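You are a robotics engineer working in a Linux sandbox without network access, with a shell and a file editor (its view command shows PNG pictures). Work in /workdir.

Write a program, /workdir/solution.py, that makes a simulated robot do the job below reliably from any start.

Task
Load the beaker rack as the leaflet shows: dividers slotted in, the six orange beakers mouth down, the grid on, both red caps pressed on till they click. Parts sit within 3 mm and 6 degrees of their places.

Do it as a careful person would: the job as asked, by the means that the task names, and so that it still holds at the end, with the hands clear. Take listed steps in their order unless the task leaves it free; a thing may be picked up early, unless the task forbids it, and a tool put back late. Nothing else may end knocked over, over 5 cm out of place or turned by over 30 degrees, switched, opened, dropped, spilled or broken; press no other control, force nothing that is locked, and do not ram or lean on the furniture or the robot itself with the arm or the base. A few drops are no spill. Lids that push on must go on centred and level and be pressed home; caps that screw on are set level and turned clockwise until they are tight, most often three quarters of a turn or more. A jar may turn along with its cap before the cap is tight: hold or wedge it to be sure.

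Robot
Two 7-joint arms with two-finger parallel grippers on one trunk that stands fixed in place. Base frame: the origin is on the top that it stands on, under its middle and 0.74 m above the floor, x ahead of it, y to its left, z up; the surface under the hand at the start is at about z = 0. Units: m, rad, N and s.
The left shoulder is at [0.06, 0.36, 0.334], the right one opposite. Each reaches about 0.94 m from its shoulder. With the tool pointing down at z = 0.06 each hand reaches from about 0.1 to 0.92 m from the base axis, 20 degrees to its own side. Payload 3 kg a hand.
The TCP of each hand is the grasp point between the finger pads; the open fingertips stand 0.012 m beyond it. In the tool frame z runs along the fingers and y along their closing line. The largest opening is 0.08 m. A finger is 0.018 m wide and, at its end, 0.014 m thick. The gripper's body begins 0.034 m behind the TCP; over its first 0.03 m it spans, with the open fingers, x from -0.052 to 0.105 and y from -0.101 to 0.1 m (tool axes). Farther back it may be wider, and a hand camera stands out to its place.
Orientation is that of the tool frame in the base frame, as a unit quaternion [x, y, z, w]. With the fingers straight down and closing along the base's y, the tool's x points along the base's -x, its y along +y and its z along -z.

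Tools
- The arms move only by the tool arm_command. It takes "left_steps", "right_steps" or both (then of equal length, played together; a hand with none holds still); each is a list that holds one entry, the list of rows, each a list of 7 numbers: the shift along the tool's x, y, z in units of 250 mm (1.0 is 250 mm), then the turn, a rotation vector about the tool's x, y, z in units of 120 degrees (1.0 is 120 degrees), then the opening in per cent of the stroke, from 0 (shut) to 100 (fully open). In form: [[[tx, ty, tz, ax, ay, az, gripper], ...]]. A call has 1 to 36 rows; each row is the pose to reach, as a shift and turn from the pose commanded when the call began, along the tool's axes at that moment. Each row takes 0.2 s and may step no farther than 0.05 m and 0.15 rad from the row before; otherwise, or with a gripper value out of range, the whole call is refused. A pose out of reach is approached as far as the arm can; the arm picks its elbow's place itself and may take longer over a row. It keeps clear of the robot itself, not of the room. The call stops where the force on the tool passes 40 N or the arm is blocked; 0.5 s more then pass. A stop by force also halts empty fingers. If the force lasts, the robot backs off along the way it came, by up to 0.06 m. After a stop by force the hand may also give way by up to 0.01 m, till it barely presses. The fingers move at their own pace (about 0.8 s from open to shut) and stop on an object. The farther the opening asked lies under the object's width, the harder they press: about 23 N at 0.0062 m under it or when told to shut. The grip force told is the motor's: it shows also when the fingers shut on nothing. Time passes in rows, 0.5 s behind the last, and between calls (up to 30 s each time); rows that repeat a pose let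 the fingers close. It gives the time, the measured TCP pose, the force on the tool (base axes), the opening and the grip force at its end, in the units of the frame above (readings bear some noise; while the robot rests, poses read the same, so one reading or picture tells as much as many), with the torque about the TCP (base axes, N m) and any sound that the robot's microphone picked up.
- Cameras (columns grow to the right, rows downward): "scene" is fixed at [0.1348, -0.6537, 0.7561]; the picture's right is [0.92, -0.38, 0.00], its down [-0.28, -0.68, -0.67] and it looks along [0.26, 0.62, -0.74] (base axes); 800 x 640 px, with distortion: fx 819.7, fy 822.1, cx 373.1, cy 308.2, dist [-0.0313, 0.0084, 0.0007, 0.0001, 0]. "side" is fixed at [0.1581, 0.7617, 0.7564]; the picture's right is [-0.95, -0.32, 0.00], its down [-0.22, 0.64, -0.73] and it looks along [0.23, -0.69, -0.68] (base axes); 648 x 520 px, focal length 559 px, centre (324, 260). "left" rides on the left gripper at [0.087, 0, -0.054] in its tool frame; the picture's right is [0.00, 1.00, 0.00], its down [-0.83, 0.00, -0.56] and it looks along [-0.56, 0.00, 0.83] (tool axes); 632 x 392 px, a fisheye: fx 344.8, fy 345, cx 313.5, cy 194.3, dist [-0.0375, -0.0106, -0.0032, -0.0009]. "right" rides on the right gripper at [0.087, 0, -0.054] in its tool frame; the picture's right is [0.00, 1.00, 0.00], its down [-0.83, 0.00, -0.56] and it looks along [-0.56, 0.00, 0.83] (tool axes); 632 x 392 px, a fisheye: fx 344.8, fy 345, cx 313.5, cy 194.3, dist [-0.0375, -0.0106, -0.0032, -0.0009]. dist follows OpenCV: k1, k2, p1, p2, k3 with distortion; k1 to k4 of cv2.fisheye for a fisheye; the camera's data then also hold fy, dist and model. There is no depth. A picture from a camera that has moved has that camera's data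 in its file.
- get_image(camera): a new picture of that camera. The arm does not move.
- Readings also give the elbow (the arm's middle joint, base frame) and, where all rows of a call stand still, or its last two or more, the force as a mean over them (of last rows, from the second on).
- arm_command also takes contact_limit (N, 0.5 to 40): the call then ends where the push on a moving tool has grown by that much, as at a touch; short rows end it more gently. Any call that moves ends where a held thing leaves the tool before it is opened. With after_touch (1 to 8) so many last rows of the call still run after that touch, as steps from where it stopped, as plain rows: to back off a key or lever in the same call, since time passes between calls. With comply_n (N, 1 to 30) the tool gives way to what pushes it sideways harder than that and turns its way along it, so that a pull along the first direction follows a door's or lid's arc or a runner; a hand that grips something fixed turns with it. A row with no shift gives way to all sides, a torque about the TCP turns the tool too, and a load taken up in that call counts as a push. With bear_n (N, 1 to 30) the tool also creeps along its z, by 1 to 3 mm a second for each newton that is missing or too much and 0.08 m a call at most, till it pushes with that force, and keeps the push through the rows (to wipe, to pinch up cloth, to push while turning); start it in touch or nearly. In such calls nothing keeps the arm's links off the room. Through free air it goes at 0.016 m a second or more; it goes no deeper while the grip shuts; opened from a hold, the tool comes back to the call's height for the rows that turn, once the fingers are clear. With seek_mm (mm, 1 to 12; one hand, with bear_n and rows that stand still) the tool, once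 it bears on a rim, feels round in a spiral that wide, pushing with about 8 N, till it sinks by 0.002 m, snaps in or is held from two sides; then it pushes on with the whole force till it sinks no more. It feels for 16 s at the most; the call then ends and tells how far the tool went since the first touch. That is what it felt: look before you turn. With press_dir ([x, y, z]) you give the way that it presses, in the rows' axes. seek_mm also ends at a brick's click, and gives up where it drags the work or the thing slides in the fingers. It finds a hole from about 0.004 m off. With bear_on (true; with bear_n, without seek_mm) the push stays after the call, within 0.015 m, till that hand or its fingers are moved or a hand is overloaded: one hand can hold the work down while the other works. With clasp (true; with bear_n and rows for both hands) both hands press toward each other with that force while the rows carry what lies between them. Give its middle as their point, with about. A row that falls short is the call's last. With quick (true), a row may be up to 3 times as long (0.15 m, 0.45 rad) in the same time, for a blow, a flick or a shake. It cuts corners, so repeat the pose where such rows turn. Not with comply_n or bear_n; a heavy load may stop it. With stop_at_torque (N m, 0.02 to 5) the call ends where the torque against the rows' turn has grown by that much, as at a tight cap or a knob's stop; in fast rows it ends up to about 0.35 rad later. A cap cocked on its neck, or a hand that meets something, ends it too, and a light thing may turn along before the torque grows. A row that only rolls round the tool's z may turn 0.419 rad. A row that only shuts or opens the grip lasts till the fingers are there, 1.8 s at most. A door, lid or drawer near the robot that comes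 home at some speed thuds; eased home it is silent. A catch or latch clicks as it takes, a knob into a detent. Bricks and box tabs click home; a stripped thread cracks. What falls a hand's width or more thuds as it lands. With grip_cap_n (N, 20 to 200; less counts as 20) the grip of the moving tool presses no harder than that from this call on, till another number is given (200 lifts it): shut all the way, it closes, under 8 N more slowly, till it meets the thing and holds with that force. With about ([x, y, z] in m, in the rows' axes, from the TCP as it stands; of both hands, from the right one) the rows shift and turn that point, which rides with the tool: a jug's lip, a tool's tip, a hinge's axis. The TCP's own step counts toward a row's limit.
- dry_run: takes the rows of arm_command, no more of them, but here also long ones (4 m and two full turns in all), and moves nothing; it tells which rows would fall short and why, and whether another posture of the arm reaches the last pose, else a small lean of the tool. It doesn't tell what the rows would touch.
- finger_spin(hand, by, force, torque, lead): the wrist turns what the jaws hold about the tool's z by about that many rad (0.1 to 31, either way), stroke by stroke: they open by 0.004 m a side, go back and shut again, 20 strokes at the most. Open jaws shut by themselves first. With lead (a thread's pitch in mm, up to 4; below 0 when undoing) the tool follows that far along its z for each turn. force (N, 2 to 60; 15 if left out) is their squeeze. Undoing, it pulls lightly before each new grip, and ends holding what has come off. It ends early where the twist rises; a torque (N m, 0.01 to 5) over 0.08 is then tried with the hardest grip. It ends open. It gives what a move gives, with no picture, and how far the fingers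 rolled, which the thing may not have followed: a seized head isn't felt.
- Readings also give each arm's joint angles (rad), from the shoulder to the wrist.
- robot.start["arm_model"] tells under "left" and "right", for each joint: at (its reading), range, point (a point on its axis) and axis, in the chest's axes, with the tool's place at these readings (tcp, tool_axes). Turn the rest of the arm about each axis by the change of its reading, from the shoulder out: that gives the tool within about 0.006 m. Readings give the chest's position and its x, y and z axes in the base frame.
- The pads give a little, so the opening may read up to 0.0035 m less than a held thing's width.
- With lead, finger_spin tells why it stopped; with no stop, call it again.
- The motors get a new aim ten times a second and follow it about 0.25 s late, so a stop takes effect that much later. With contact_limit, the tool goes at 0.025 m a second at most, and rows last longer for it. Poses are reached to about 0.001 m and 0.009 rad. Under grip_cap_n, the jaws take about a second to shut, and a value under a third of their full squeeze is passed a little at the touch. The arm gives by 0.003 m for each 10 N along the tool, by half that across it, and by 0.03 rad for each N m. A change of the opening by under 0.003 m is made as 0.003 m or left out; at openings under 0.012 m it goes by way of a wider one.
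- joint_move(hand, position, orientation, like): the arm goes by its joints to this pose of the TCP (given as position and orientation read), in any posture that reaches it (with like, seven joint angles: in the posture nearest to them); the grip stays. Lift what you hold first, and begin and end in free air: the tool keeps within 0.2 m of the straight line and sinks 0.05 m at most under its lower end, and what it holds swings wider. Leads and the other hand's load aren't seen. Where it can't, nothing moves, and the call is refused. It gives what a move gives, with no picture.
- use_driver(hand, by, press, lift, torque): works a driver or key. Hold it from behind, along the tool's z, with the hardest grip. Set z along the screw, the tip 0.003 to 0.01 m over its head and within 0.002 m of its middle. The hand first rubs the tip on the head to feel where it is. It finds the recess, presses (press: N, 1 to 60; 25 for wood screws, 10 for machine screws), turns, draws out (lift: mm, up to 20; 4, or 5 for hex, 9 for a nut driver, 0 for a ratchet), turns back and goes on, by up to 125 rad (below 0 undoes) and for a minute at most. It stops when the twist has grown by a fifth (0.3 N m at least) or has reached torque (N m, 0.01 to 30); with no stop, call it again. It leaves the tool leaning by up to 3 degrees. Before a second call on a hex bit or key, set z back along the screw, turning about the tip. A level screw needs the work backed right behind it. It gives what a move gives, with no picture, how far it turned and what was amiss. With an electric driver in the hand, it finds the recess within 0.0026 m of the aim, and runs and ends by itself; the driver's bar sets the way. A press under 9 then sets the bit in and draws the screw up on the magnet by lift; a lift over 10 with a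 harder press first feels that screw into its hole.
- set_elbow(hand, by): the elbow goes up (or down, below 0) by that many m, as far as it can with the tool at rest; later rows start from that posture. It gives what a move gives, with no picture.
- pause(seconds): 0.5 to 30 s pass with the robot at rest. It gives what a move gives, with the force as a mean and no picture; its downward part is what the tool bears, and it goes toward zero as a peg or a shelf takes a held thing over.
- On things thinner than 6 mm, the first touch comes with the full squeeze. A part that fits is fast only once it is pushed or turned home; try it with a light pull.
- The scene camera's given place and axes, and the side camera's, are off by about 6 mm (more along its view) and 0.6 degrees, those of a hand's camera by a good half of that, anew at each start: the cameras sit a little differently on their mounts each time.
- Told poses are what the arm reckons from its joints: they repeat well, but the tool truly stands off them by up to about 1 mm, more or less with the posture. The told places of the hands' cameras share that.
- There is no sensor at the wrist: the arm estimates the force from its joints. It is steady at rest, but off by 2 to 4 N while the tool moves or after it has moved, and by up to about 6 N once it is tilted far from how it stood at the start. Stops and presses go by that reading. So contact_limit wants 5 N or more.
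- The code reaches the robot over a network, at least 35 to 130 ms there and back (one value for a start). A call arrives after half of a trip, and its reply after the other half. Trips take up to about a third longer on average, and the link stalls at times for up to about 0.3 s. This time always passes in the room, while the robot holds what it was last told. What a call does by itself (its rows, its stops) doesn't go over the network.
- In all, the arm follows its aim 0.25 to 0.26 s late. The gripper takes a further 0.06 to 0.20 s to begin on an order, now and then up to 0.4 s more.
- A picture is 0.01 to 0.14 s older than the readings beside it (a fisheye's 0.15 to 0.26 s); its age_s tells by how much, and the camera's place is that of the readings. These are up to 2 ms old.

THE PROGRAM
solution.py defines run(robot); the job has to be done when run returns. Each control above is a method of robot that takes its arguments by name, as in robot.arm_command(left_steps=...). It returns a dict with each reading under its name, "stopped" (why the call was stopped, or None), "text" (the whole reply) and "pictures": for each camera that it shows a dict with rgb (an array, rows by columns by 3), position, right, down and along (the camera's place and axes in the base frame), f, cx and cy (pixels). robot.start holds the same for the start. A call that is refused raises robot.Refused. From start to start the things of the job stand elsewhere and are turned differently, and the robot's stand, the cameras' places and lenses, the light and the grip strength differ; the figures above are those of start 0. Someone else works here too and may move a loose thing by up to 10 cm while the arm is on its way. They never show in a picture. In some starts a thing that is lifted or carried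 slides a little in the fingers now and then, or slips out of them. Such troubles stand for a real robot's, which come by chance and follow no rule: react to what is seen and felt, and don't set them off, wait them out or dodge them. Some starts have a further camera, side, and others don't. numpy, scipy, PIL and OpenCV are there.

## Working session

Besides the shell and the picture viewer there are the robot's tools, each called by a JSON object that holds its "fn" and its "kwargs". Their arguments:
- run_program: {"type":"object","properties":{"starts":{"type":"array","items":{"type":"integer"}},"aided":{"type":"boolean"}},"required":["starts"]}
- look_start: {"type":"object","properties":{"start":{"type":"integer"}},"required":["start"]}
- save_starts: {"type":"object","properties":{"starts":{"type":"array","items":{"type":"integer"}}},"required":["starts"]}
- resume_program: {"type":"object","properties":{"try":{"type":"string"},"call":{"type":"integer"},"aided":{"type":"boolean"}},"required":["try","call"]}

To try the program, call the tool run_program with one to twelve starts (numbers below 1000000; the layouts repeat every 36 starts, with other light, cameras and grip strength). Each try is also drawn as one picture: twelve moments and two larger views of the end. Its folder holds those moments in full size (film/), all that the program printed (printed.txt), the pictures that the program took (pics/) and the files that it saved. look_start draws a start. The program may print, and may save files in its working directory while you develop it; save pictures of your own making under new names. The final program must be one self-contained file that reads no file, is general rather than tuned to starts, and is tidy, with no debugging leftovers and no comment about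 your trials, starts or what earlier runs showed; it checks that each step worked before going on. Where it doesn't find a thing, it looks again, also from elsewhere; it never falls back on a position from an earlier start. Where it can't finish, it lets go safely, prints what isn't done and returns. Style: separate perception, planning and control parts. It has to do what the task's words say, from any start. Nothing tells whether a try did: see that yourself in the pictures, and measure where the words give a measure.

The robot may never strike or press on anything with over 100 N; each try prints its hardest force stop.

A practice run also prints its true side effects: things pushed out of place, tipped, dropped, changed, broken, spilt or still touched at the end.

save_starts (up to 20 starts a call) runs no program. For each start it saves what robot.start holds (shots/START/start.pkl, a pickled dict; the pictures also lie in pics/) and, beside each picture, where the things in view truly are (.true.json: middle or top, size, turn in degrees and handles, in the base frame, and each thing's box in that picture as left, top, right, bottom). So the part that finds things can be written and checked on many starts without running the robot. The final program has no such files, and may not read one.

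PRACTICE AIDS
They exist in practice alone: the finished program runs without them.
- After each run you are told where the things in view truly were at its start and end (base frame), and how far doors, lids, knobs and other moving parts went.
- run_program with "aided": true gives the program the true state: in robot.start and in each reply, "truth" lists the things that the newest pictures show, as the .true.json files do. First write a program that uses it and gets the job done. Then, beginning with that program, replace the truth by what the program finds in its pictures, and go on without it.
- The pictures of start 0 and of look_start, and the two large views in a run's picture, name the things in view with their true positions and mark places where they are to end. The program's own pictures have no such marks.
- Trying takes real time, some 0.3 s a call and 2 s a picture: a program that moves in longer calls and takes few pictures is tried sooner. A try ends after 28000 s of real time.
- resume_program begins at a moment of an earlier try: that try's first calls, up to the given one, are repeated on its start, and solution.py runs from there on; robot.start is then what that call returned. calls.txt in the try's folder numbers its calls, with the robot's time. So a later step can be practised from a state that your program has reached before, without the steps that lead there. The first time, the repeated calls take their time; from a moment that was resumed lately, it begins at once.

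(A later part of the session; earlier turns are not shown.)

```bash
cd /workdir; sed -n 360,700p src/40_planning.py
```

```text
    backed[..., :3, 3] += distance * unit(Z - closing * closing[..., 2:])
    return backed


def lowest(tools, skin):
    return (tools[..., 2, :3] @ skin.T).min(-1) + tools[..., 2, 3]


def hovering(tools, skin, height):
    """The tools backed off and raised until the skin passes over that height."""
    raised = backed_off(tools, BACK_OFF)
    raised[..., 2, 3] += np.maximum(0, height + HEADROOM - lowest(raised, skin))
    return raised


# ---- what to do next --------------------------------------------------------

@dataclass(eq=False)
class Take:
    """An arm's hold on a thing; `tool` is the grip's pose with the spin that suits the thing where it is."""

    side: str
    thing: Thing
    grip: Grip
    tool: np.ndarray = None
    mark: float = 0.0


@dataclass(eq=False)
class Move:
    """A thing's way to a pose: into its place, to the other hand's grip, or else onto the table."""

    take: Take
    goal: np.ndarray
    mark: float
    place: Place = None
    partner: Grip = None


@dataclass(eq=False)
class Drag:
    """Shut fingertips on a thing that cannot be gripped where it lies, and the way to draw it along."""

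    side: str
    thing: Thing
    tool: np.ndarray
    way: np.ndarray
    mark: float


def best(options):
    return max(options, key=lambda option: option.mark, default=None)


def opposite(side):
    return SIDES[1 - SIDES.index(side)]


class Planner:
    """Chooses things, arms, grips and goals."""

    def __init__(self, arms, bench):
        self.arms, self.bench = arms, bench
        self.parked = {side: arm.solids(arm.solve([parking(arm)])[0][0], STROKE) for side, arm in arms.items()}
        self.shunned = []

    def shun(self, side, tool):
        """Remember a pose at which an arm met with trouble."""
        self.shunned.append((side, tool))

    def wariness(self, side, tools):
        """How much each of the tool poses is to be avoided for its likeness to shunned ones."""
        toll = np.zeros(tools.shape[:-2])
        for tool in (tool for troubled, tool in self.shunned if troubled == side):
            apart = np.linalg.norm(tools[..., :3, :3] - tool[:3, :3], axis=(-2, -1))
            toll += 1.2 * np.exp(-(apart / 0.6) ** 2) * (np.linalg.norm((tools - tool)[..., :3, 3], axis=-1) < 0.03)
        return toll

    def overhead(self, side):
        """What an arm has to keep clear of while it hovers over the things."""
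        return [slab(self.bench.height()), *self.bench.tall(), *self.parked[opposite(side)]]

    def next_move(self, shape):
        """The best thing of a shape to take next, and where to bring it."""
        things = self.bench.lying(shape)
        things = [thing for thing in things if self.bench.on_rack(thing)] or things
        usual = self.takes(things, usual_grips(shape))
        return self.seating(usual) or self.roundabout(usual + self.takes(things, other_grips(shape)))

    def roundabout(self, takes):
        if takes and takes[0].thing.shape.round:
            moves = (self.relay([take for take in takes if take.thing is thing])
                     for thing in dict.fromkeys(take.thing for take in takes))
            return next(filter(None, moves), None)
        return self.seating(takes) or self.handover(takes)

    def rate(self, side, shape, poses, grips, jaws, near):
        """Marks (grips by poses of a thing) for the room that a hand has among the near solids, and on its way."""
        arm, bench = self.arms[side], self.bench
        tools = poses[None] @ np.array([grip.tool for grip in grips])[:, None]
        marks = np.full(tools.shape[:2], -np.inf)
        steep = tools[..., 2, 2] < -STEEP
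        room = np.full(marks.shape, -1.0)
        if steep.any():
            room[steep] = arm.solve(tools[steep])[1]
        near, height, high = near + [slab(0)], bench.height(), self.overhead(side)
        for row in np.flatnonzero((room > 0).any(1)):
            grip, columns = grips[row], np.flatnonzero(room[row] > 0)
            there = backed_off(tools[row, columns], 0.004 * grip.graze)
            low = Space(arm, near, getattr(grip, jaws))
            free = nearest(carried(low.skin, there), near, 0.02)
            free[nearest(carried(skin_of(finger_solids(grip.width)[::3], 0.004), there), near, 0.02) < 0] = -1
            if not (free > TIGHT).any():
                continue
            columns, there, free = (values[free > TIGHT] for values in (columns, there, free))
            above = Space(arm, high, STROKE, placed(shape.solids, inverse(grip.tool)))
            top = hovering(there, above.skin, height)
            free = np.minimum(free, low.clearance(there)[1])
            for passed in (backed_off(there, BACK_OFF / 2), backed_off(there, BACK_OFF), (there + top) / 2):
                free = np.minimum(free, nearest(carried(low.skin, passed), near, 0.02))
                local = np.linalg.inv(poses[columns]) @ passed
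                free[nearest(carried(low.skin, local), shape.solids) < 0] = -1
            top_room, top_free = above.clearance(top)
            least = np.minimum(room[row, columns], top_room)
            mark = 2 * np.minimum(free / 0.008, 1) + np.minimum(least / 0.25, 1) + 5 * np.minimum(free, 0.02) + 0.1 * least
            mark -= np.maximum(0, np.linalg.norm(there[:, :3, 3] - arm.shoulder, axis=1) - 0.55)
            marks[row, columns] = np.where((free > TIGHT) & (top_room > 0.02) & (top_free > 0.012), mark, -np.inf)
        return marks - self.wariness(side, tools)

    def takes(self, things, grips, without=()):
        """For each arm, thing and grip the best spin, the best first."""
        found = []
        for side, thing in itertools.product(self.arms, things if grips else []):
            turned = spins(thing.shape)
            marks = self.rate(side, thing.shape, thing.pose @ turned, grips, "taking", self.bench.solids(thing, *without))
            found += [Take(side, thing, grip, turned[row.argmax()] @ grip.tool, row.max() - grip.cost)
                      for grip, row in zip(grips, marks) if row.max() > -np.inf]
        return sorted(found, key=lambda take: -take.mark)

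    def moves(self, takes, poses, without=(), place=None):
        """For the takes that can leave their thing at one of the poses, the best of those poses.

        At a place in the rack it is better if the camera faces the rack's middle.
        """
        found = []
        for side in self.arms:
            own = [take for take in takes if take.side == side]
            grips = list(dict.fromkeys(take.grip for take in own))
            if own:
                near = self.bench.solids(*(take.thing for take in own), *without)
                marks = self.rate(side, own[0].thing.shape, poses, grips, "leaving", near)
                tools = poses[None] @ np.array([grip.tool for grip in grips])[:, None]
                outward = ((tools[..., :3, 3] - self.bench.rack.middle) * tools[..., :3, 0]).sum(-1)
                rows = dict(zip(grips, marks + 3 * outward.clip(-0.1, 0.1) * bool(place)))
                found += [Move(take, poses[rows[take.grip].argmax()], take.mark + rows[take.grip].max(), place)
                          for take in own if rows[take.grip].max() > -np.inf]
        return found

    def due(self, shape, without):
        """The vacant places, but for those whose part would hem in another of them."""
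        bench, places = self.bench, self.bench.vacant(shape)

        def access(place, filled):
            near = bench.solids(*without) + [s for other in filled if other is not place for s in bench.part(other).solids]
            poses = bench.part(place).pose @ spins(shape)
            return max(self.rate(side, shape, poses, usual_grips(shape), "leaving", near).max() for side in self.arms)

        needs = {place: min(ROOMY, access(place, []) - 0.3)
                 for place in places if len(places) > 1 and access(place, places) < ROOMY}
        return [place for place in places
                if all(place is other or access(other, [place]) >= need for other, need in needs.items())] or places

    def seating(self, takes, without=()):
        """Share out the vacant places among the things, and begin with the hardest pair that is due."""
        if not takes:
            return None
        bench, things = self.bench, list(dict.fromkeys(take.thing for take in takes))
        staying = [thing for thing in bench.loose if thing not in [*things, *without]]
        places, table = bench.vacant(things[0].shape), []
        for place in places:
            part = bench.part(place)
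            open_ = all(thing.distance(part.skin).min() > 0 for thing in staying)
            moves = self.moves(takes, part.pose @ spins(place.shape), without, place) if open_ else []
            table.append([best(move for move in moves if move.take.thing is thing) for thing in things])
        marks = np.array([[move.mark if move else -100 for move in row] for row in table])
        if marks.max() == -100:
            return None
        due = self.due(things[0].shape, [*things, *without])
        marks += 20 * np.array([[place in due] for place in places]) - 2 * marks.max(1, keepdims=True).clip(0)
        pairs = [table[row][column] for row, column in zip(*linear_sum_assignment(marks, maximize=True))]
        return min((move for move in pairs if move and move.place in due), key=lambda move: move.mark, default=None)

    def spots(self, thing):
        """Bare places on the table for a thing, the handiest first."""
        bare = self.bench.bare
        room = footprint(self.bench.solids(thing), bare, 0.004)
        reach = np.abs(bare[:, 0] - 0.37) + 0.5 * np.abs(bare[:, 1])
        order = np.argsort(reach + np.linalg.norm(bare - thing.middle, axis=1) - 5 * np.minimum(room, 0.11))
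        return bare[order[room[order] > 0.055]]

    def relay(self, takes):
        """Set a round thing down on bare table: upright, or else lying so that it can be stood up next."""
        thing = takes[0].thing
        shape, spots = thing.shape, self.spots(thing)[:36:2]
        tilts = (-14, 14) if shape is BEAKER else (-24, -12, 12, 24)
        for angles, spot in itertools.product([(0,), tilts], spots):
            move = best(self.moves(takes, rests(shape, spot, angles)))
            if move and self.seating(self.takes([Thing(shape, pose(spot))], usual_grips(shape), [thing]), [thing]):
                return move
        for angle, spot in itertools.product((LYING, 105, 118)[:1 + 2 * (shape is CAP)], spots[:6]):
            for goal in rests(shape, spot, (-angle, angle))[::3]:
                move = best(self.moves(takes, goal[None]))
                onward = self.takes([Thing(shape, resting(shape, goal))], other_grips(shape), [thing]) if move else []
                if self.moves(onward, rests(shape, spot, (0, *tilts)), [thing]):
                    return move
        return None

    def shelving(self, takes):
        """Set a divider or the grid down upright on bare table, wherever there is room for it."""
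        thing = takes[0].thing
        poses = np.array([pose(spot) @ turn(Z, yaw * DEGREE) for spot in self.spots(thing)[:36:3] for yaw in range(0, 360, 30)])
        poses = poses[nearest(carried(thing.shape.skin, poses), self.bench.solids(thing)) > 0.02]
        return best(self.moves(takes, poses)) if len(poses) else None

    def drag(self, thing):
        """The way to draw a thing to where it can be taken, or at least toward more room; None if there is none."""
        bench, skin, near = self.bench, thing.skin, self.bench.solids(thing)
        ways = np.array([length * turn(Z, angle * DEGREE)[:3, 0]
                         for angle in range(0, 360, 10) for length in (0.04, 0.08, 0.12, 0.16)])
        start, *rooms = (nearest(skin + part * ways[:, None], near, 0.1) for part in np.linspace(0, 1, 7))
        scraping = np.minimum(start, 0) - np.minimum(np.min(rooms, axis=0), 0)
        astray = np.linalg.norm(thing.middle + ways[:, None] - bench.bare, axis=2).min(1) - thing.middle[2]
        detour = np.linalg.norm(thing.middle + ways - self.spots(thing)[0], axis=1)
        gains = rooms[-1] - 5 * scraping - 0.4 * astray - 0.3 * detour
        open_ = (scraping < 0.003) & (astray < 0.1)
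        drags = filter(None, (self.fingertip(thing, ways[k]) for k in np.argsort(-gains) if open_[k]))
        first = None
        for drag in itertools.islice(drags, 20):
            first = first or drag
            with bench.supposing(thing, Thing(thing.shape, pose(drag.way) @ thing.pose)):
                if self.next_move(thing.shape):
                    return drag
        return first

    def fingertip(self, thing, way):
        """The best hand and pose to draw a thing along that way, or None."""
        skin, near = thing.skin, self.bench.solids(thing)
        points = skin[np.argsort(0.3 * np.linalg.norm((skin - thing.middle)[:, :2], axis=1) - skin[:, 2])[:24:8]]
        attitudes = np.array([downward(yaw * DEGREE, pitch * DEGREE)
                              for yaw in range(0, 360, 15) for pitch in (0, 20, -20, 40, -40)])
        tools = np.vstack([pose(point) @ attitudes @ shift(z=-FINGERTIP) for point in points])
        options = []
        for side, arm in self.arms.items():
            low, above = Space(arm, near + self.parked[opposite(side)], 0), Space(arm, self.overhead(side))
            passed = [pose(part * way + 0.004 * Z) @ tools for part in (0, 1, 0.33, 0.67)]
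            tops = [above.clearance(hovering(poses, above.skin, self.bench.height())) for poses in passed[:2]]
            room, free = np.min([*map(low.clearance, passed), *np.subtract(tops, [[0], [0.009]])], axis=0)
            free = np.minimum(free, nearest(carried(BODY_SKIN, tools), thing.solids))
            marks = 100 * np.minimum(free, 0.012) + np.minimum(room, 0.3) - 5 * tools[:, 2, 2] - self.wariness(side, tools)
            options += [Drag(side, thing, tools[k], way, marks[k]) for k in np.flatnonzero((room > 0.03) & (free > 0.003))]
        return best(options)

    def handover(self, takes):
        """Pass a divider or the grid to the other hand, which takes it from above."""
        if not takes:
            return None
        shape, gone = takes[0].thing.shape, [take.thing for take in takes]
        grips = usual_grips(shape)
        seats = np.vstack([self.bench.rack.pose @ place.pose @ spins(shape) for place in self.bench.vacant(shape)])
        seat_marks = {side: self.rate(side, shape, seats, grips, "leaving", self.bench.solids(*gone)).max(1)
                      for side in self.arms}
        pairs = []
        for take in takes[:150]:
            holder = placed(hand_solids(take.grip.taking), take.grip.tool)
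            for grip, mark in zip(grips, seat_marks[opposite(take.side)]):
                for spin in spins(shape) if mark > -np.inf else ():
                    partner = Grip(spin @ grip.tool, grip.width)
                    free = nearest(apply(partner.tool, hand_skin(partner.taking))[None], holder, 0.02)[0]
                    if free > 0.008:
                        pairs.append(Move(take, None, take.mark + mark - grip.cost + 100 * free, partner=partner))
        for move in sorted(pairs, key=lambda pair: -pair.mark)[:40]:
            move.goal = self.meeting(move)
            if move.goal is not None:
                return move
        return None

    def meeting(self, move):
        """A pose in the air at which both hands can hold the thing without crossing the arms, or None."""
        bench, shape, side = self.bench, move.take.thing.shape, move.take.side
        holder, taker = self.arms[side], self.arms[opposite(side)]
        first, second = move.take.grip.tool[:3, 2], move.partner.tool[:3, 2]
        upright = pose(rotation=Rotation.align_vectors([-Z], [first + second])[0].as_matrix()) @ pose(-shape.middle)
        poses = np.array([shift(x, y, bench.height() + z) @ turn(Z, yaw * DEGREE) @ upright
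                          for x in (0.32, 0.4) for y in (-0.12, 0, 0.12) for z in (0.11, 0.16) for yaw in range(0, 360, 15)])
        poses = poses[poses[:, :3, :3] @ unit(second - first) @ unit(holder.shoulder - taker.shoulder) > 0.2]
        around = [slab(bench.height()), *bench.tall()]
        held = placed(shape.solids, inverse(move.take.grip.tool))
        rooms = []
        for arm, grip, load in ((holder, move.take.grip, held), (taker, move.partner, [])):
            room, free = Space(arm, around, STROKE, load).clearance(poses @ grip.tool)
            rooms.append(np.where(free > SWING_MARGIN, np.minimum(room, 0.3), -1))
        room = np.min(rooms, axis=0)
        for index in np.argsort(0.5 * poses[:, 2, 3] - room)[:min(20, np.sum(room > 0.08))]:
            thing = placed(shape.solids, poses[index])
            ways = [arm.solve([poses[index] @ grip.tool @ shift(z=-back) for back in (0, 0.5 * PARTING, PARTING)])
                    for arm, grip in ((holder, move.take.grip), (taker, move.partner))]
            (leaving, left), (coming, reached) = ways
            links = nearest(taker.balls(coming)[:, 6:], holder.solids(leaving[0], STROKE, 0), 0.1) - LINK_RADIUS
            giving, taking = holder.solids(leaving[0], move.take.grip.taking, 0), taker.solids(coming[0], move.partner.width, 0)
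            hands = Space(taker, giving, move.partner.taking).free(coming)
            if (min(left.min(), reached.min()) > 0.03 and links.min() > 0.015 and hands.min() > 0.006
                    and Space(holder, around + taking + thing).route(leaving[-1], parking(holder))
                    and Space(taker, around + giving + thing, move.partner.taking).route(coming[-1], parking(taker))):
                return poses[index]
        return None


def rests(shape, spot, angles):
    """Poses of a round thing that touches the table at a spot, leaning by these degrees to all sides."""
    leaning = np.array([turn(Y, angle * DEGREE) @ pose(-shape.middle) for angle in angles])
    leaning[:, 2, 3] -= lowest(leaning, shape.skin)
    return (pose(spot) @ spins(shape)[:, None] @ leaning).reshape(-1, 4, 4)


def resting(shape, matrix):
    """Where a thing comes to rest that is let go at this pose: upright, or rolled onto its side."""
    if lean(matrix) < 1:
        return pose(matrix[:3, 3] * (1, 1, 0)) @ turn(Z, heading(matrix))
    options = rests(shape, apply(matrix, shape.middle) * (1, 1, 0), (LYING,))
    return options[np.argmax(options[:, :3, 2] @ matrix[:3, 2])]
```

```bash
cd /workdir; cat src/50_control.py
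```

```text
# =============================================================================
# Control
# =============================================================================

ROWS_PER_CALL = 36
ROW_SHIFT = 0.25
ROW_TURN = 120 * DEGREE
TOUCH = 8
WIDE_SWING = 1.6
ELBOW_DRIFT = 0.3


class Link:
    """The robot's tools, with the newest readings kept."""

    def __init__(self, robot):
        self.robot = robot
        self.readings = robot.start

    def call(self, tool, **arguments):
        try:
            reply = getattr(self.robot, tool)(**arguments)
        except self.robot.Refused as refusal:
            raise Refusal(f"{tool} was refused: {refusal}") from refusal
        if "left_position" in reply:
            self.readings = reply
        return reply


@dataclass(eq=False)
class Load(Thing):
    """A held thing, with its pose in the tool frame."""

    width: float = 0.0
    source: np.ndarray = None   # the pose of the tool when it was taken
    taken: Thing = None         # how it was meant to sit in the fingers
    first: Sighting = None      # how the hand's own camera saw it then
    usual: bool = True          # whether it was taken upright and from above
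    refusals: int = 0

    @property
    def grip(self):
        return Grip(inverse(self.pose), self.width)

    def refused(self, how):
        """Count a failure to get rid of it, and give the setback."""
        self.refusals += 1
        return Setback(f"the {self.shape.name} {how}")


class Hand:
    """One arm with its gripper and camera."""

    def __init__(self, link, side):
        self.link, self.side = link, side
        self.arm = Arm(link.readings, side)
        self.camera = Camera(link.readings["pictures"][side])
        self.asked = STROKE
        self.load = None
        self.clicked = False

    def reading(self, name):
        return self.link.readings[f"{self.side}_{name}"]

    @property
    def pose(self):
        return pose(self.reading("position"), Rotation.from_quat(self.reading("orientation")).as_matrix())

    @property
    def width(self):
        return self.reading("width")

    @property
    def angles(self):
        return np.array(self.reading("joint angles"))

    @property
    def posture(self):
        """The joint angles for the tool's pose with the elbow up."""
        (angles,), (room,) = self.arm.solve([self.pose])
        return angles if room > -0.08 and abs(angles[6] - self.angles[6]) < math.pi else self.angles

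    def check(self, reply, goal):
        """Raise a setback if the load is gone, or the arm ended astray; tell whether a force stopped it."""
        self.clicked |= any(sound in str(reply.get("heard")) for sound in ("snap", "click"))
        if self.load and ("left the tool" in str(reply["stopped"]) or self.width < 0.5 * self.load.width):
            load, self.load = self.load, None
            raise Loss(Thing(load.shape, self.pose @ load.pose))
        if not reply["stopped"] and np.greater(gap(goal, self.pose), (0.012, 0.08)).any():
            raise Setback(f"the {self.side} arm fell short of its aim")
        return bool(reply["stopped"])

    def follow(self, poses, **options):
        """Go through the poses; tell whether the arm was stopped on the way."""
        poses = list(poses)
        while poses:
            rows, local = [], inverse(self.pose)
            while poses and len(rows) < ROWS_PER_CALL:
                step = untwist(local @ poses[0])
                if np.linalg.norm(step[3:]) > 2.9:
                    break
                rows.append([*step[:3] / ROW_SHIFT, *step[3:] / ROW_TURN, 100 * self.asked / STROKE])
                goal = poses.pop(0)
            steps = {f"{self.side}_steps": [np.array(rows).tolist()]}
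            if self.check(self.link.call("arm_command", **steps, **options), goal):
                return True
        return False

    def move(self, poses):
        """Go through the poses in free air, and come to rest."""
        if self.follow([*poses, poses[-1], poses[-1]]):
            raise Setback(f"the {self.side} arm met something")

    def slide(self, goal, stride=0.025):
        self.move(line(self.pose, goal, stride))

    def trim(self, goal):
        """Slide to the goal, and again while the load is off to a side."""
        for _ in range(4):
            self.slide(goal)
            if np.abs(apply(goal, self.load.skin) - self.held().skin)[:, :2].max() < 0.0006:
                return

    def glide(self, postures):
        """Go by rows along the way that the joints would take from the first posture through the others."""
        self.move([*self.arm.forward(self.arm.sweep(postures))[0]])

    def swing(self, angles):
        """Go by the joints to a posture, or by rows where the robot will not."""
        if abs(angles[0] - self.angles[0]) > WIDE_SWING:
            self.swing((angles + self.angles) / 2)
        goal = self.arm.forward(np.array([angles]))[0][0]
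        orientation = Rotation.from_matrix(goal[:3, :3]).as_quat()
        try:
            reply = self.link.call("joint_move", hand=self.side, position=goal[:3, 3].tolist(),
                                   orientation=orientation.tolist(), like=angles.tolist())
        except Refusal:
            self.glide([self.angles, angles])
            return
        if self.check(reply, goal):
            raise Setback(f"the {self.side} arm met something")

    def feel(self, goal, limit=TOUCH, stride=0.01):
        """Go slowly toward the goal; tell whether something was touched on the way."""
        return self.follow([*line(self.pose, goal, stride), goal, goal], contact_limit=limit)

    def grip(self, opening, **options):
        self.asked = opening
        self.follow([self.pose] * 3, **options)

    def clasp(self, shape):
        """Shut the fingers on a thing; the thin-walled beakers get a gentle grip."""
        self.grip(0, grip_cap_n=20 if shape is BEAKER else 200)

    def release(self, opening):
        self.load = None
        self.grip(opening)

    def snap(self):
        """A picture from the hand's camera, with the camera's pose as the tool's readings give it."""
        picture = self.link.call("get_image", camera=self.side)["pictures"][self.side]
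        axes = np.array([picture["right"], picture["down"], picture["along"]]).T
        turned = Rotation.from_matrix(axes @ CAMERA_MOUNT[:3, :3].T).as_matrix()
        return View(self.camera, picture["rgb"], pose(self.reading("position"), turned), self.width)

    @property
    def cargo(self):
        """The solids of the load in the tool frame."""
        return self.load.solids if self.load else []

    def held(self):
        """The load where it now is."""
        return Thing(self.load.shape, self.pose @ self.load.pose)

    def solids(self, margin):
        return self.arm.solids(self.angles, self.width, margin) + (self.held().solids if self.load else [])


class Pilot:
    """Moves the hands about over the bench, clear of its things and of each other."""

    def __init__(self, hands, bench):
        self.hands, self.bench = hands, bench

    def other(self, hand):
        return self.hands[opposite(hand.side)]

    def airspace(self, hand):
        other = self.other(hand)
        obstacles = [slab(self.bench.height()), *self.bench.tall(), *other.solids(ARM_MARGIN * self.parked(other))]
        return Space(hand.arm, obstacles, max(hand.width, hand.asked), hand.cargo)

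    def travel(self, hand, goal):
        """Go by the joints, which is quick but strays a little; with a load or in a tight spot by rows."""
        space = self.airspace(hand)
        route = None if hand.load else space.route(hand.angles, goal)
        for planned, angles in itertools.pairwise([hand.angles, *(route or ())]):
            if space.free(hand.arm.sweep([hand.angles, angles])).min() < SWING_MARGIN - 0.003:
                self.glide(hand, space, [planned, angles])
            elif np.abs(angles - hand.angles).max() > 0.02:
                hand.swing(angles)
        if route is None:
            route = space.route(hand.posture, goal)
            if route is None:
                raise Impasse(f"the {hand.side} hand has no clear way")
            self.glide(hand, space, [hand.posture, *route])

    def glide(self, hand, space, postures):
        """Go by rows, in which the arm lets its elbow drift."""
        self.raise_elbow(hand, space)
        hand.glide(postures)
        self.raise_elbow(hand, space)

    @staticmethod
    def raise_elbow(hand, space):
        """Bring a drifted elbow back up, if the tool stays about where it is meanwhile."""
        if np.abs(hand.posture - hand.angles).max() > ELBOW_DRIFT:
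            angles = np.linspace(hand.angles, hand.posture, 9)
            stray = np.abs(hand.arm.forward(angles)[0] - hand.pose)[:, :3, 3].max()
            note("  elbow", hand.angles, hand.posture, stray, space.free(angles).min())  #DEV
            if stray < 0.025 and space.free(angles).min() > GLIDE_MARGIN:
                hand.swing(hand.posture)

    @staticmethod
    def parked(hand):
        return gap(hand.pose, parking(hand.arm))[0] < 0.02

    def park(self, hand):
        if not self.parked(hand):
            self.withdraw(hand)
            self.travel(hand, parking(hand.arm))

    def above(self, hand, tool, load=None):
        """The pose from which the hand comes down to this pose of its tool."""
        load = load or hand.load
        return hovering(tool, Space(hand.arm, [], STROKE, load.solids if load else []).skin, self.bench.height())

    def withdraw(self, hand):
        """Rise from among the things."""
        skin, height = self.airspace(hand).skin, self.bench.height()
        if lowest(hand.pose, skin) < height + HEADROOM - 0.005:
            start, top = hand.pose, hovering(hand.pose, skin, height)
            middle = backed_off(start, BACK_OFF)
            hand.move(line(start, middle, 0.008) + line(middle, top, 0.02))

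    def look_from(self, hand, tool):
        self.travel(hand, tool)
        hand.move([hand.pose])
        return hand.snap().past(hand.cargo)

    def tour(self, hand, tools):
        """Views from those of the tool poses to which there is a clear way, and back from which as well."""
        views = []
        for tool, angles in zip(tools, hand.arm.solve(tools)[0]):
            if self.airspace(hand).route(angles, parking(hand.arm)):
                with contextlib.suppress(Impasse):
                    views.append(self.look_from(hand, tool))
        return views

    def look_at(self, hand, points, blockers, distance, count, taken=(), aside=False):
        """Views of the points from several directions."""
        space = self.airspace(hand)
        options = vantages(space, points.mean(0), distance, aside or bool(hand.load))
        if not len(options):
            return []
        blockers = blockers + self.other(hand).solids(0)
        return self.tour(hand, viewpoints(options, space, hand.camera, points, blockers, count, taken))

    def onlooker(self, target, distance):
        """The hand that has the most places to look at the target from, with the other one parked."""
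        around = [slab(self.bench.height()), *self.bench.tall()]
        hand = max(self.hands.values(),
                   key=lambda hand: len(vantages(Space(hand.arm, around), target, distance)) * (1.5 - self.parked(hand) / 2))
        self.park(self.other(hand))
        self.withdraw(hand)
        hand.asked = STROKE
        hand.move([hand.pose])
        return hand
```

```bash
cd /workdir; cat src/60_job.py
```

```text
# =============================================================================
# The job
# =============================================================================

SETBACKS_PER_KIND = 14
STEPS_PER_KIND = 40
FAR, CLOSE = 0.32, 0.22
SEARCH_HEIGHT = 0.19
TOUR = [(x, y, 0) for x in (0.2, 0.45) for y in (-0.3, 0, 0.3)]
SLIDING = (0.003, 0.0005, 0.006, 0.005, 0.05, 0.01)
ASKEW = (0.008, 0.002, 0.01, 0.06, 0.12, 0.04)
SEAT_SHIFT, SEAT_RISE = 0.0018, 0.003
STRAIGHTENINGS = 3
REFUSALS = 3
DISTURBED = 0.005
JAMMED = 0.009


class Job:
    """The steps of the job, each with its check."""

    def __init__(self, robot):
        link = Link(robot)
        self.hands = {side: Hand(link, side) for side in SIDES}
        arms = {side: hand.arm for side, hand in self.hands.items()}
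        self.bench = Bench(fixed_solids([arm.shoulder for arm in arms.values()]))
        self.pilot = Pilot(self.hands, self.bench)
        self.planner = Planner(arms, self.bench)
        self.lost = {}          # for each shape, where one of its things was last known
        self.unclicked = 0
        self.straightened = []
        self.attempt = None     # the arm and the pose of its tool in the step under way

    def run(self):
        self.persist(self.survey, 2)
        for shape in ORDER:
            self.persist(lambda: self.load(shape), SETBACKS_PER_KIND)
        self.persist(self.finish, 3)

    def persist(self, step, patience):
        """Do the step, and begin it again after setbacks."""
        for _ in range(patience + 1):
            try:
                return step()
            except Loss as loss:
                self.lose(loss.thing)
                reason = loss
            except Setback as setback:
                if self.attempt:
                    self.planner.shun(*self.attempt)
                reason = setback
            note("SETBACK", reason, *[h.pose[:3, 3] * 1000 for h in self.hands.values() if not self.pilot.parked(h)])  #DEV
            self.attempt = None
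        raise GiveUp(reason)

    def lose(self, thing):
        self.bench.replace(thing)
        self.lost[thing.shape] = thing.middle * (1, 1, 0)

    def load(self, shape):
        """Bring all things of a shape into their places."""
        for _ in range(STEPS_PER_KIND):
            snapshot(self)  #DEV
            crooked = self.crooked(shape)
            if not crooked and not self.bench.vacant(shape):
                return
            self.regain()
            holder = next((hand for hand in self.hands.values() if hand.load), None)
            if holder:
                self.deliver(holder)
            elif self.bench.missing(shape) > 0:
                self.search(shape)
            elif crooked:
                self.straighten(crooked[0])
            else:
                self.fetch(shape)
            self.attempt = None
        raise GiveUp(f"there is no getting on with the {shape.name}")

    def crooked(self, shape):
        """The places of the seated beakers that should be shifted a little."""
        return [place for place in self.bench.seated if place.shape is shape is BEAKER
                and self.bench.misplacement(place)[0] > SEAT_SHIFT and self.straightened.count(place) < STRAIGHTENINGS]

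    def regain(self):
        """Bring both hands into free air, wherever the last step left them."""
        for hand in self.hands.values():
            if not hand.load and hand.asked < hand.width:
                hand.grip(min(STROKE, hand.width + 0.008))
            self.pilot.withdraw(hand)

    def finish(self):
        self.regain()
        for hand in self.hands.values():
            self.pilot.park(hand)

    def let_go(self):
        """Set what is held down, if possible where it was taken, and clear the bench."""
        for hand in self.hands.values():
            if hand.load:
                down = shift(z=-hand.held().skin[:, 2].min()) @ hand.pose
                with contextlib.suppress(Impasse):
                    self.pilot.park(self.pilot.other(hand))
                    self.pilot.withdraw(hand)
                    self.pilot.travel(hand, self.pilot.above(hand, hand.load.source))
                    down = hand.load.source
                hand.feel(down)
                hand.release(min(STROKE, hand.width + 0.01))
        self.finish()

    # ---- finding things ---------------------------------------------------------

    def survey(self):
        """Find the table, the rack and the parts, and calibrate both cameras on the rack."""
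        bench, pilot, views = self.bench, self.pilot, []
        for hand in self.hands.values():
            hand.slide(shift(z=max(0, 0.36 - hand.pose[2, 3])) @ hand.pose)
        for hand in self.hands.values():
            pilot.park(pilot.other(hand))
            y = 0.2 * np.sign(hand.arm.shoulder[1])
            views += [pilot.look_from(hand, gaze((x, y, 0), 0, 30 * DEGREE, 0.45)) for x in (0.46, 0.27)]
        bench.read_table(views)
        bench.unknown_height = 0
        bench.rack = bench.guess_rack(views)
        if bench.rack is None:
            raise Setback("the rack is not in sight")
        for hand in reversed(self.hands.values()):
            self.calibrate(hand)
        bench.read_table(views)
        for shape in ORDER:
            bench.read_upright(shape, views)
        bench.read_bare(views)
        note("survey", *bench.things(), len(bench.bare), len(bench.leaflets))  #DEV

    def calibrate(self, hand):
        bench, pilot = self.bench, self.pilot
        pilot.park(pilot.other(hand))
        options = vantages(pilot.airspace(hand), bench.rack.pose[:3, 3] + 0.02 * Z, 0.24)
        views = []
        for count in (6, 4, 4) if len(options) else ():
            chosen = spread_out(options, hand.arm, count)
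            options = options[[not (option == chosen).all((1, 2)).any() for option in options]]
            views += pilot.tour(hand, chosen)
            rack = calibrate(hand.camera, views, bench.rack)
            if rack:
                bench.rack = rack
                note("cal", hand.side, bench.rack, between(CAMERA_MOUNT, hand.camera.mount), len(views))  #DEV
                return
        raise Setback(f"the {hand.side} camera cannot be calibrated on the rack")

    def review(self, views):
        """Keep up with beakers and caps that have been moved."""
        for thing in self.bench.forget_moved(views):
            note("moved", thing)  #DEV
            self.lose(thing)
        if BEAKER in self.lost and not any(hand.load for hand in self.hands.values()):
            self.bench.read_upright(BEAKER, views)

    def search(self, shape):
        """Look for missing things: first where one was last known, then all over the table."""
        bench, pilot = self.bench, self.pilot
        first = self.lost.get(shape, bench.rack.middle)
        others = sorted([bench.rack.middle, *np.array(TOUR)], key=lambda spot: np.linalg.norm(spot - first))
        for spot in [first, *others]:
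            spot = np.clip(spot, (0.15, -0.4, 0.03), (0.5, 0.45, 0.03))
            bench.unknown_height = SEARCH_HEIGHT
            hand = pilot.onlooker(spot, FAR)
            points = spot + np.c_[circle(0.09), np.zeros(40)]
            views = pilot.look_at(hand, points, bench.solids(), FAR, 4)
            bench.unknown_height = 0
            if not views:
                continue
            bench.read_rack(views)
            self.review(views)
            if shape is BEAKER or shape not in self.lost:
                bench.read_upright(shape, views)
            if bench.missing(shape) > 0:
                self.pursue(shape, views, spot)
            note("search", spot * 1000, *bench.lying(shape))  #DEV
            if bench.missing(shape) <= 0:
                return
        raise GiveUp(f"a {shape.name} is nowhere to be seen")

    def pursue(self, shape, views, spot):
        """Go close to whatever may be a missing thing, and take it in if it is one."""
        bench, pilot, tried = self.bench, self.pilot, []
        for guess in bench.suspects(shape, views, spot):
            note("suspect", guess, guess.count)  #DEV
            if bench.missing(shape) > 0 and plain(guess, 0.5) and not any(map(guess.overlaps, tried)):
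                tried.append(guess)
                bench.unknown_height = guess.skin[:, 2].max()
                close = pilot.look_at(pilot.onlooker(guess.middle, CLOSE), guess.skin, bench.solids(), CLOSE, 3)
                bench.unknown_height = 0
                seen = settle(guess, close + views * (not shape.round), bench.solids())
                note("  close", seen, seen.count)  #DEV
                bench.admit([seen], 0.68)

    def find_rack(self, hand):
        """Look at the rack from several sides; tell whether it has been moved more than a little."""
        bench = self.bench
        views = self.pilot.look_at(hand, bench.rack.skin, bench.tall(), FAR, 3)
        if bench.read_rack(views):
            return False
        before = bench.rack
        for guess in [before, *bench.plan(views, 0.005).candidates(RACK, turns(RACK), 0.1, 2)]:
            yaw = wrap(heading(guess.pose) - heading(before.pose), math.pi)
            guess = Thing(RACK, pose(guess.pose[:3, 3] * (1, 1, 0)) @ turn(Z, heading(before.pose) + yaw) @ shift(z=0.002))
            bench.rack = guess
            bench.rack = locate(guess, views, (0.025, 0.025, 0.003, 0.03, 0.03, 0.15), bench.solids(guess))
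            if plain(bench.rack):
                return True
        bench.rack = before
        raise Setback("the rack is not where it was")

    # ---- taking things ----------------------------------------------------------

    def fetch(self, shape):
        move = self.planner.next_move(shape)
        if move is None:
            self.draw_out(shape)
            return
        note("move", round(move.mark, 2), "place" if move.place else "partner" if move.partner else "relay")  #DEV
        self.pick(move.take, ROUGH)

    def draw_out(self, shape):
        """Press lightly on a thing that is hemmed in, draw it into the open, and count it as lost there."""
        pilot = self.pilot
        drag = next(filter(None, map(self.planner.drag, self.bench.lying(shape))), None)
        if drag is None:
            raise GiveUp(f"no hand can take the {shape.name} where it lies")
        note("drag", drag.side, drag.thing, tw(drag.tool), drag.way * 1000)  #DEV
        hand, self.attempt = self.hands[drag.side], (drag.side, drag.tool)
        pilot.park(pilot.other(hand))
        hand.clasp(shape)
        pilot.travel(hand, pilot.above(hand, drag.tool))
        try:
            hand.feel(shift(z=0.012) @ drag.tool)
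            hand.feel(shift(z=-0.006) @ drag.tool, 5, 0.002)
            hand.follow(line(hand.pose, pose(drag.way) @ hand.pose, 0.004), bear_n=4)
            note("  dragged", tw(hand.pose), hand.reading("ft_force"))  #DEV
        finally:
            self.lose(drag.thing)
        pilot.withdraw(hand)

    def pick(self, take, spread):
        """Look closely at a thing and grip it, unless something new is seen next to it."""
        bench, pilot = self.bench, self.pilot
        thing, shape, grip, hand = take.thing, take.thing.shape, take.grip, self.hands[take.side]
        load = Load(shape, inverse(grip.tool), width=grip.width, usual=grip in usual_grips(shape))
        self.attempt = hand.side, thing.pose @ take.tool
        top = pilot.above(hand, thing.pose @ take.tool, load)
        pilot.park(pilot.other(hand))
        hand.grip(STROKE)
        views = pilot.look_at(hand, thing.skin, bench.solids(thing), CLOSE, 1, [top])
        views.append(pilot.look_from(hand, top))
        seen = locate(thing, views, spread, bench.solids(thing))
        note("pick", hand.side, seen, "moved", between(thing.pose, seen.pose), "grip", tw(grip.tool))  #DEV
        if not plain(seen) or not shape.round and np.abs(seen.skin - thing.skin).max() > DISTURBED:
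            raise Loss(thing)
        bench.replace(thing, seen)
        known = list(bench.loose)
        self.review(views)
        if seen not in bench.loose or any(new not in known and gap(new.pose, seen.pose)[0] < 0.18 for new in bench.loose):
            return

        tool = seen.pose @ take.tool
        hand.grip(grip.taking)
        for back in (BACK_OFF, 0.004 * grip.graze):
            touched = hand.feel(backed_off(tool, back))
            self.confirm(hand, seen)
            if touched:
                raise Setback(f"the fingers met something on their way to the {shape.name}")
        if grip.graze:
            hand.feel(backed_off(tool, -0.001), stride=0.001)
        hand.clasp(shape)
        note("gripped", hand.width, hand.reading("finger_force"))  #DEV
        if not -grip.play < hand.width - grip.width < 0.003 or hand.width < grip.width / 2:
            self.planner.shun(*self.attempt)
            raise Loss(seen)
        load.pose = twist(untwist(inverse(hand.pose) @ tool) * (1, 0, 1, 0, 1, 0)) @ load.pose
        load.source, load.taken = hand.pose, Thing(shape, load.pose)
        hand.load = load
        bench.replace(seen)
        if shape not in DIVIDERS:
            load.first = in_hand(load.taken, [hand.snap()], hand.pose, SLIDING)

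    def confirm(self, hand, thing):
        """Make sure that the thing has stayed where it is being reached for."""
        seen = locate(thing, [hand.snap()], NEAR, self.bench.solids(thing))
        note("  confirm", seen.count, round(seen.support, 2), between(thing.pose, seen.pose))  #DEV
        if seen.count >= 20 and seen.support < 0.3:
            raise Loss(thing)

    # ---- leaving things ---------------------------------------------------------

    def deliver(self, hand):
        planner, load = self.planner, hand.load
        grip = load.grip
        takes = [Take(hand.side, hand.held(), grip)]
        if load.refusals >= REFUSALS:
            move = planner.relay(takes) if load.shape.round else planner.shelving(takes)
        else:
            move = (planner.seating(takes) if load.usual else None) or planner.roundabout(takes)
        if move is None:
            self.put_back(hand)
            return
        self.attempt = hand.side, move.goal @ grip.tool
        if move.place:
            self.seat(hand, move)
        elif move.partner:
            self.hand_over(hand, move)
        else:
            self.set_down(hand, move.goal @ grip.tool, Thing(load.shape, resting(load.shape, move.goal)))

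    def put_back(self, hand):
        source, load = hand.load.source, hand.load
        self.attempt = hand.side, source
        self.set_down(hand, source, Thing(load.shape, source @ load.pose))
        raise Setback(f"the {load.shape.name} can be brought nowhere as it is held")

    def set_down(self, hand, tool, left):
        """Leave the load at this pose of the tool, where it is expected to come to rest as `left`."""
        pilot, width = self.pilot, hand.load.width
        pilot.park(pilot.other(hand))
        pilot.travel(hand, pilot.above(hand, tool))
        note("set down", hand.side, left, tw(tool))  #DEV
        if not hand.feel(backed_off(tool, BACK_OFF)):
            hand.feel(tool, stride=0.004)
        if gap(hand.pose, tool)[0] > (0.012 if left.shape.round else BACK_OFF + 0.02):
            raise Setback(f"the {left.shape.name} met something on its way down")
        self.bench.loose.append(left)
        self.shed(hand, min(STROKE, width + 0.015), left)

    def shed(self, hand, opening, left):
        """Open the fingers and rise; a beaker that clings to a pad is pushed down to strip it off."""
        load, low = hand.load, hand.pose
        hand.release(opening)
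        for dip in (0.004, 0.007) if load.shape is BEAKER else ():
            hand.slide(backed_off(low, BACK_OFF), 0.008)
            if not clings(load, hand.snap(), self.bench.solids(left)):
                break
            hand.feel(backed_off(low, -dip))
        self.pilot.withdraw(hand)

    def measure(self, hand, with_rack):
        """Let the other hand's camera tell how the load sits in the fingers, and where the rack is."""
        bench, pilot, helper = self.bench, self.pilot, self.pilot.other(hand)
        helper.grip(STROKE)
        views = pilot.look_at(helper, hand.held().skin, bench.tall(), CLOSE, 3, aside=True)
        blockers = hand.arm.solids(hand.angles, hand.width, 0.001)
        swung = [Thing(hand.load.shape, turn(Y, angle) @ hand.load.pose) for angle in (0, 0.2, -0.2, 0.4, -0.4)]
        seen = plainest(in_hand(guess, views, hand.pose, ASKEW, blockers + bench.solids()) for guess in swung)
        note("measured", len(views), seen.count, round(seen.support, 2), between(hand.load.pose, seen.pose, np.eye(4)))  #DEV
        if not plain(seen, 0.62):
            return False
        hand.load.pose, hand.load.first = seen.pose, None
        return not with_rack or bench.read_rack(views, hand.solids(0.003))

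    def hand_over(self, hand, move):
        pilot, taker, grip, shape = self.pilot, self.pilot.other(hand), move.partner, hand.load.shape
        pilot.park(taker)
        pilot.travel(hand, move.goal @ inverse(hand.load.pose))
        note("handover", hand.side, tw(move.goal), tw(grip.tool))  #DEV
        if not self.measure(hand, False):
            raise hand.load.refused("cannot be made out in the hand")
        hand.slide(move.goal @ inverse(hand.load.pose))
        tool = hand.held().pose @ grip.tool
        taker.grip(grip.taking)
        pilot.travel(taker, tool @ shift(z=-PARTING))
        touched = taker.feel(tool)
        if not touched:
            taker.clasp(shape)
        if touched or not grip.width / 2 < taker.width < grip.width + 0.003:
            taker.grip(grip.taking)
            taker.slide(tool @ shift(z=-PARTING))
            raise hand.load.refused("was missed by the other hand")
        source = hand.load.source @ hand.load.pose @ grip.tool
        hand.release(min(STROKE, hand.width + 0.016))
        taker.load = Load(shape, inverse(grip.tool), width=grip.width, source=source)
        hand.slide(hand.pose @ shift(z=-PARTING), 0.01)
        pilot.park(hand)

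    def seat(self, hand, move):
        """Put the load into its place in the rack."""
        bench, pilot, load, place = self.bench, self.pilot, hand.load, move.place
        seat = inverse(bench.rack.pose) @ move.goal
        mouth = place.mouth - place.pose[2, 3]

        def tool(rise):
            return bench.rack.pose @ shift(z=rise) @ seat @ inverse(load.pose)

        def height():
            return (inverse(bench.rack.pose @ seat) @ hand.held().pose)[2, 3]

        pilot.park(pilot.other(hand))
        pilot.travel(hand, pilot.above(hand, tool(0)))
        doubtful = load.refusals or not load.usual or load.shape in self.lost and load.shape is not BEAKER
        measured = doubtful and load.shape is not CAP and self.measure(hand, True)
        pilot.park(pilot.other(hand))
        views = []
        if not measured and not self.sight(hand, views):
            if self.find_rack(hand):
                return
            pilot.travel(hand, pilot.above(hand, tool(0)))
        if hand.feel(tool(mouth + 0.01)):
            raise load.refused("met something over the rack")
        if not measured:
            self.sight(hand, views)
        hand.trim(tool(mouth + 0.006))
        hand.clicked = False
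        touched = hand.feel(tool(0.001 if place.shape is BEAKER else -0.002), stride=0.003)
        if place.shape is CAP and height() > JAMMED:
            hand.feel(tool(0.004), 16, 0.001)
        note("inserted", hand.side, touched, between(tool(0), hand.pose, bench.rack.pose @ pose((inverse(bench.rack.pose) @ tool(0))[:3, 3])), hand.reading("ft_force"))  #DEV
        if height() > JAMMED:
            raise load.refused("does not go in")
        if place.shape is CAP:
            self.click(hand, tool(-0.015))
        elif place.shape is BEAKER and not touched:
            hand.trim(tool(0.001))
        self.leave(hand, place)

    def straighten(self, place):
        """Lift a seated beaker off the floor and set it in the middle of its cell."""
        bench = self.bench
        self.straightened.append(place)
        takes = self.planner.takes([bench.part(place)], usual_grips(BEAKER), [place])
        note("straighten", PLACES.index(place), len(takes))  #DEV
        if not takes:
            return
        hand, takes[0].thing = self.hands[takes[0].side], bench.unseat(place)
        self.pick(takes[0], SLID)
        if hand.load:
            error = (bench.part(place).pose - hand.held().pose)[:3, 3] * (1, 1, 0)
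            goal = pose(error + 0.001 * Z) @ hand.pose
            hand.slide(shift(z=0.002) @ hand.pose)
            hand.trim(goal)
            self.leave(hand, place)

    def leave(self, hand, place):
        """Let go of the load in its place, and see how it sits."""
        self.bench.seated[place] = place.pose
        self.attempt = None
        self.shed(hand, hand.load.grip.leaving, place)
        if place.shape is CAP and not hand.clicked:
            self.press(hand, place)
        self.inspect(hand, place)

    def sight(self, hand, views):
        """Bring the rack and the load's seat in the fingers up to date from the hand's own camera."""
        load, view = hand.load, hand.snap()
        if load.first and plain(load.first):
            now = in_hand(load.taken, [view], view.tool, SLIDING)
            flow = view.project(apply(view.tool, now.skin)) - view.project(apply(view.tool, load.first.skin))
            note("  load", now.count, round(now.support, 2), between(load.first.pose, now.pose, pose(load.pose[:3, 3])), round(np.abs(flow).max(), 1))  #DEV
            if plain(now):
                slid = np.abs(flow).max() > 4 or not load.shape.round
                load.pose = now.pose @ inverse(load.first.pose) @ load.taken.pose if slid else load.taken.pose
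        views.append(view.past(hand.cargo))
        return self.bench.read_rack(views)

    def press(self, hand, place):
        """Press a cap home with the shut fingertips."""
        hand.clasp(CAP)
        tips = np.array([(x, 0, FINGERTIP) for x in (-0.008, 0, 0.008)]) @ hand.pose[:3, :3].T
        tip = tips[np.argmin(tips[:, 2] - 0.0005 * np.array([0, 1, 0]))]
        tool = pose(apply(self.bench.part(place).pose, CAP_HEIGHT * Z) - tip, hand.pose[:3, :3])
        if not hand.feel(shift(z=0.012) @ tool):
            self.click(hand, shift(z=-0.012) @ tool)
        self.pilot.withdraw(hand)

    @staticmethod
    def click(hand, goal):
        """Push toward the goal, harder each time, until something clicks."""
        for force in (20, 30, 38):
            if not hand.clicked:
                hand.feel(goal, force, 0.001)

    def inspect(self, hand, newest):
        """Check the newest part, and those of its kind before it; what sits badly is loose again."""
        bench, clicked = self.bench, hand.clicked
        hand.grip(STROKE)
        views = [hand.snap()]
        views += self.pilot.look_at(hand, bench.part(newest).skin, bench.solids(newest), CLOSE, 2, [hand.pose])
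        if not bench.read_rack(views):
            self.find_rack(hand)
        if newest.shape is CAP and clicked:
            return
        if not bench.read_seat(newest, views, 0):
            raise Loss(bench.unseat(newest))
        self.unclicked += newest.shape is CAP
        for place in [place for place in bench.seated if place.shape is newest.shape is not CAP]:
            if place is not newest:
                bench.read_seat(place, views, 0.0015)
            aside, rise = bench.misplacement(place)
            if aside > (0.007 if place.shape is BEAKER else SEAT_SHIFT) or rise > SEAT_RISE:
                bench.unseat(place)
                raise Setback(f"a {place.shape.name} does not sit in its place")

    def undone(self):
        """What is left to do, in words."""
        left = [f"{len(self.bench.vacant(shape))} x {shape.name} not in place" for shape in ORDER if self.bench.vacant(shape)]
        left += [f"a {place.shape.name} is not in the middle of its place"
                 for place in self.bench.seated if self.bench.misplacement(place)[0] > 0.003]
        return left + [f"{self.unclicked} x cap on its pin without a click"] * (self.unclicked > 0)


def run(robot):
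    job = Job(robot)
    try:
        job.run()
    except GiveUp as reason:
        print(f"Stopped: {reason}.")
        with contextlib.suppress(GiveUp):
            job.persist(job.let_go, 2)
    print("Not done: " + "; ".join(job.undone()) if job.undone() else "The rack is loaded.")
```

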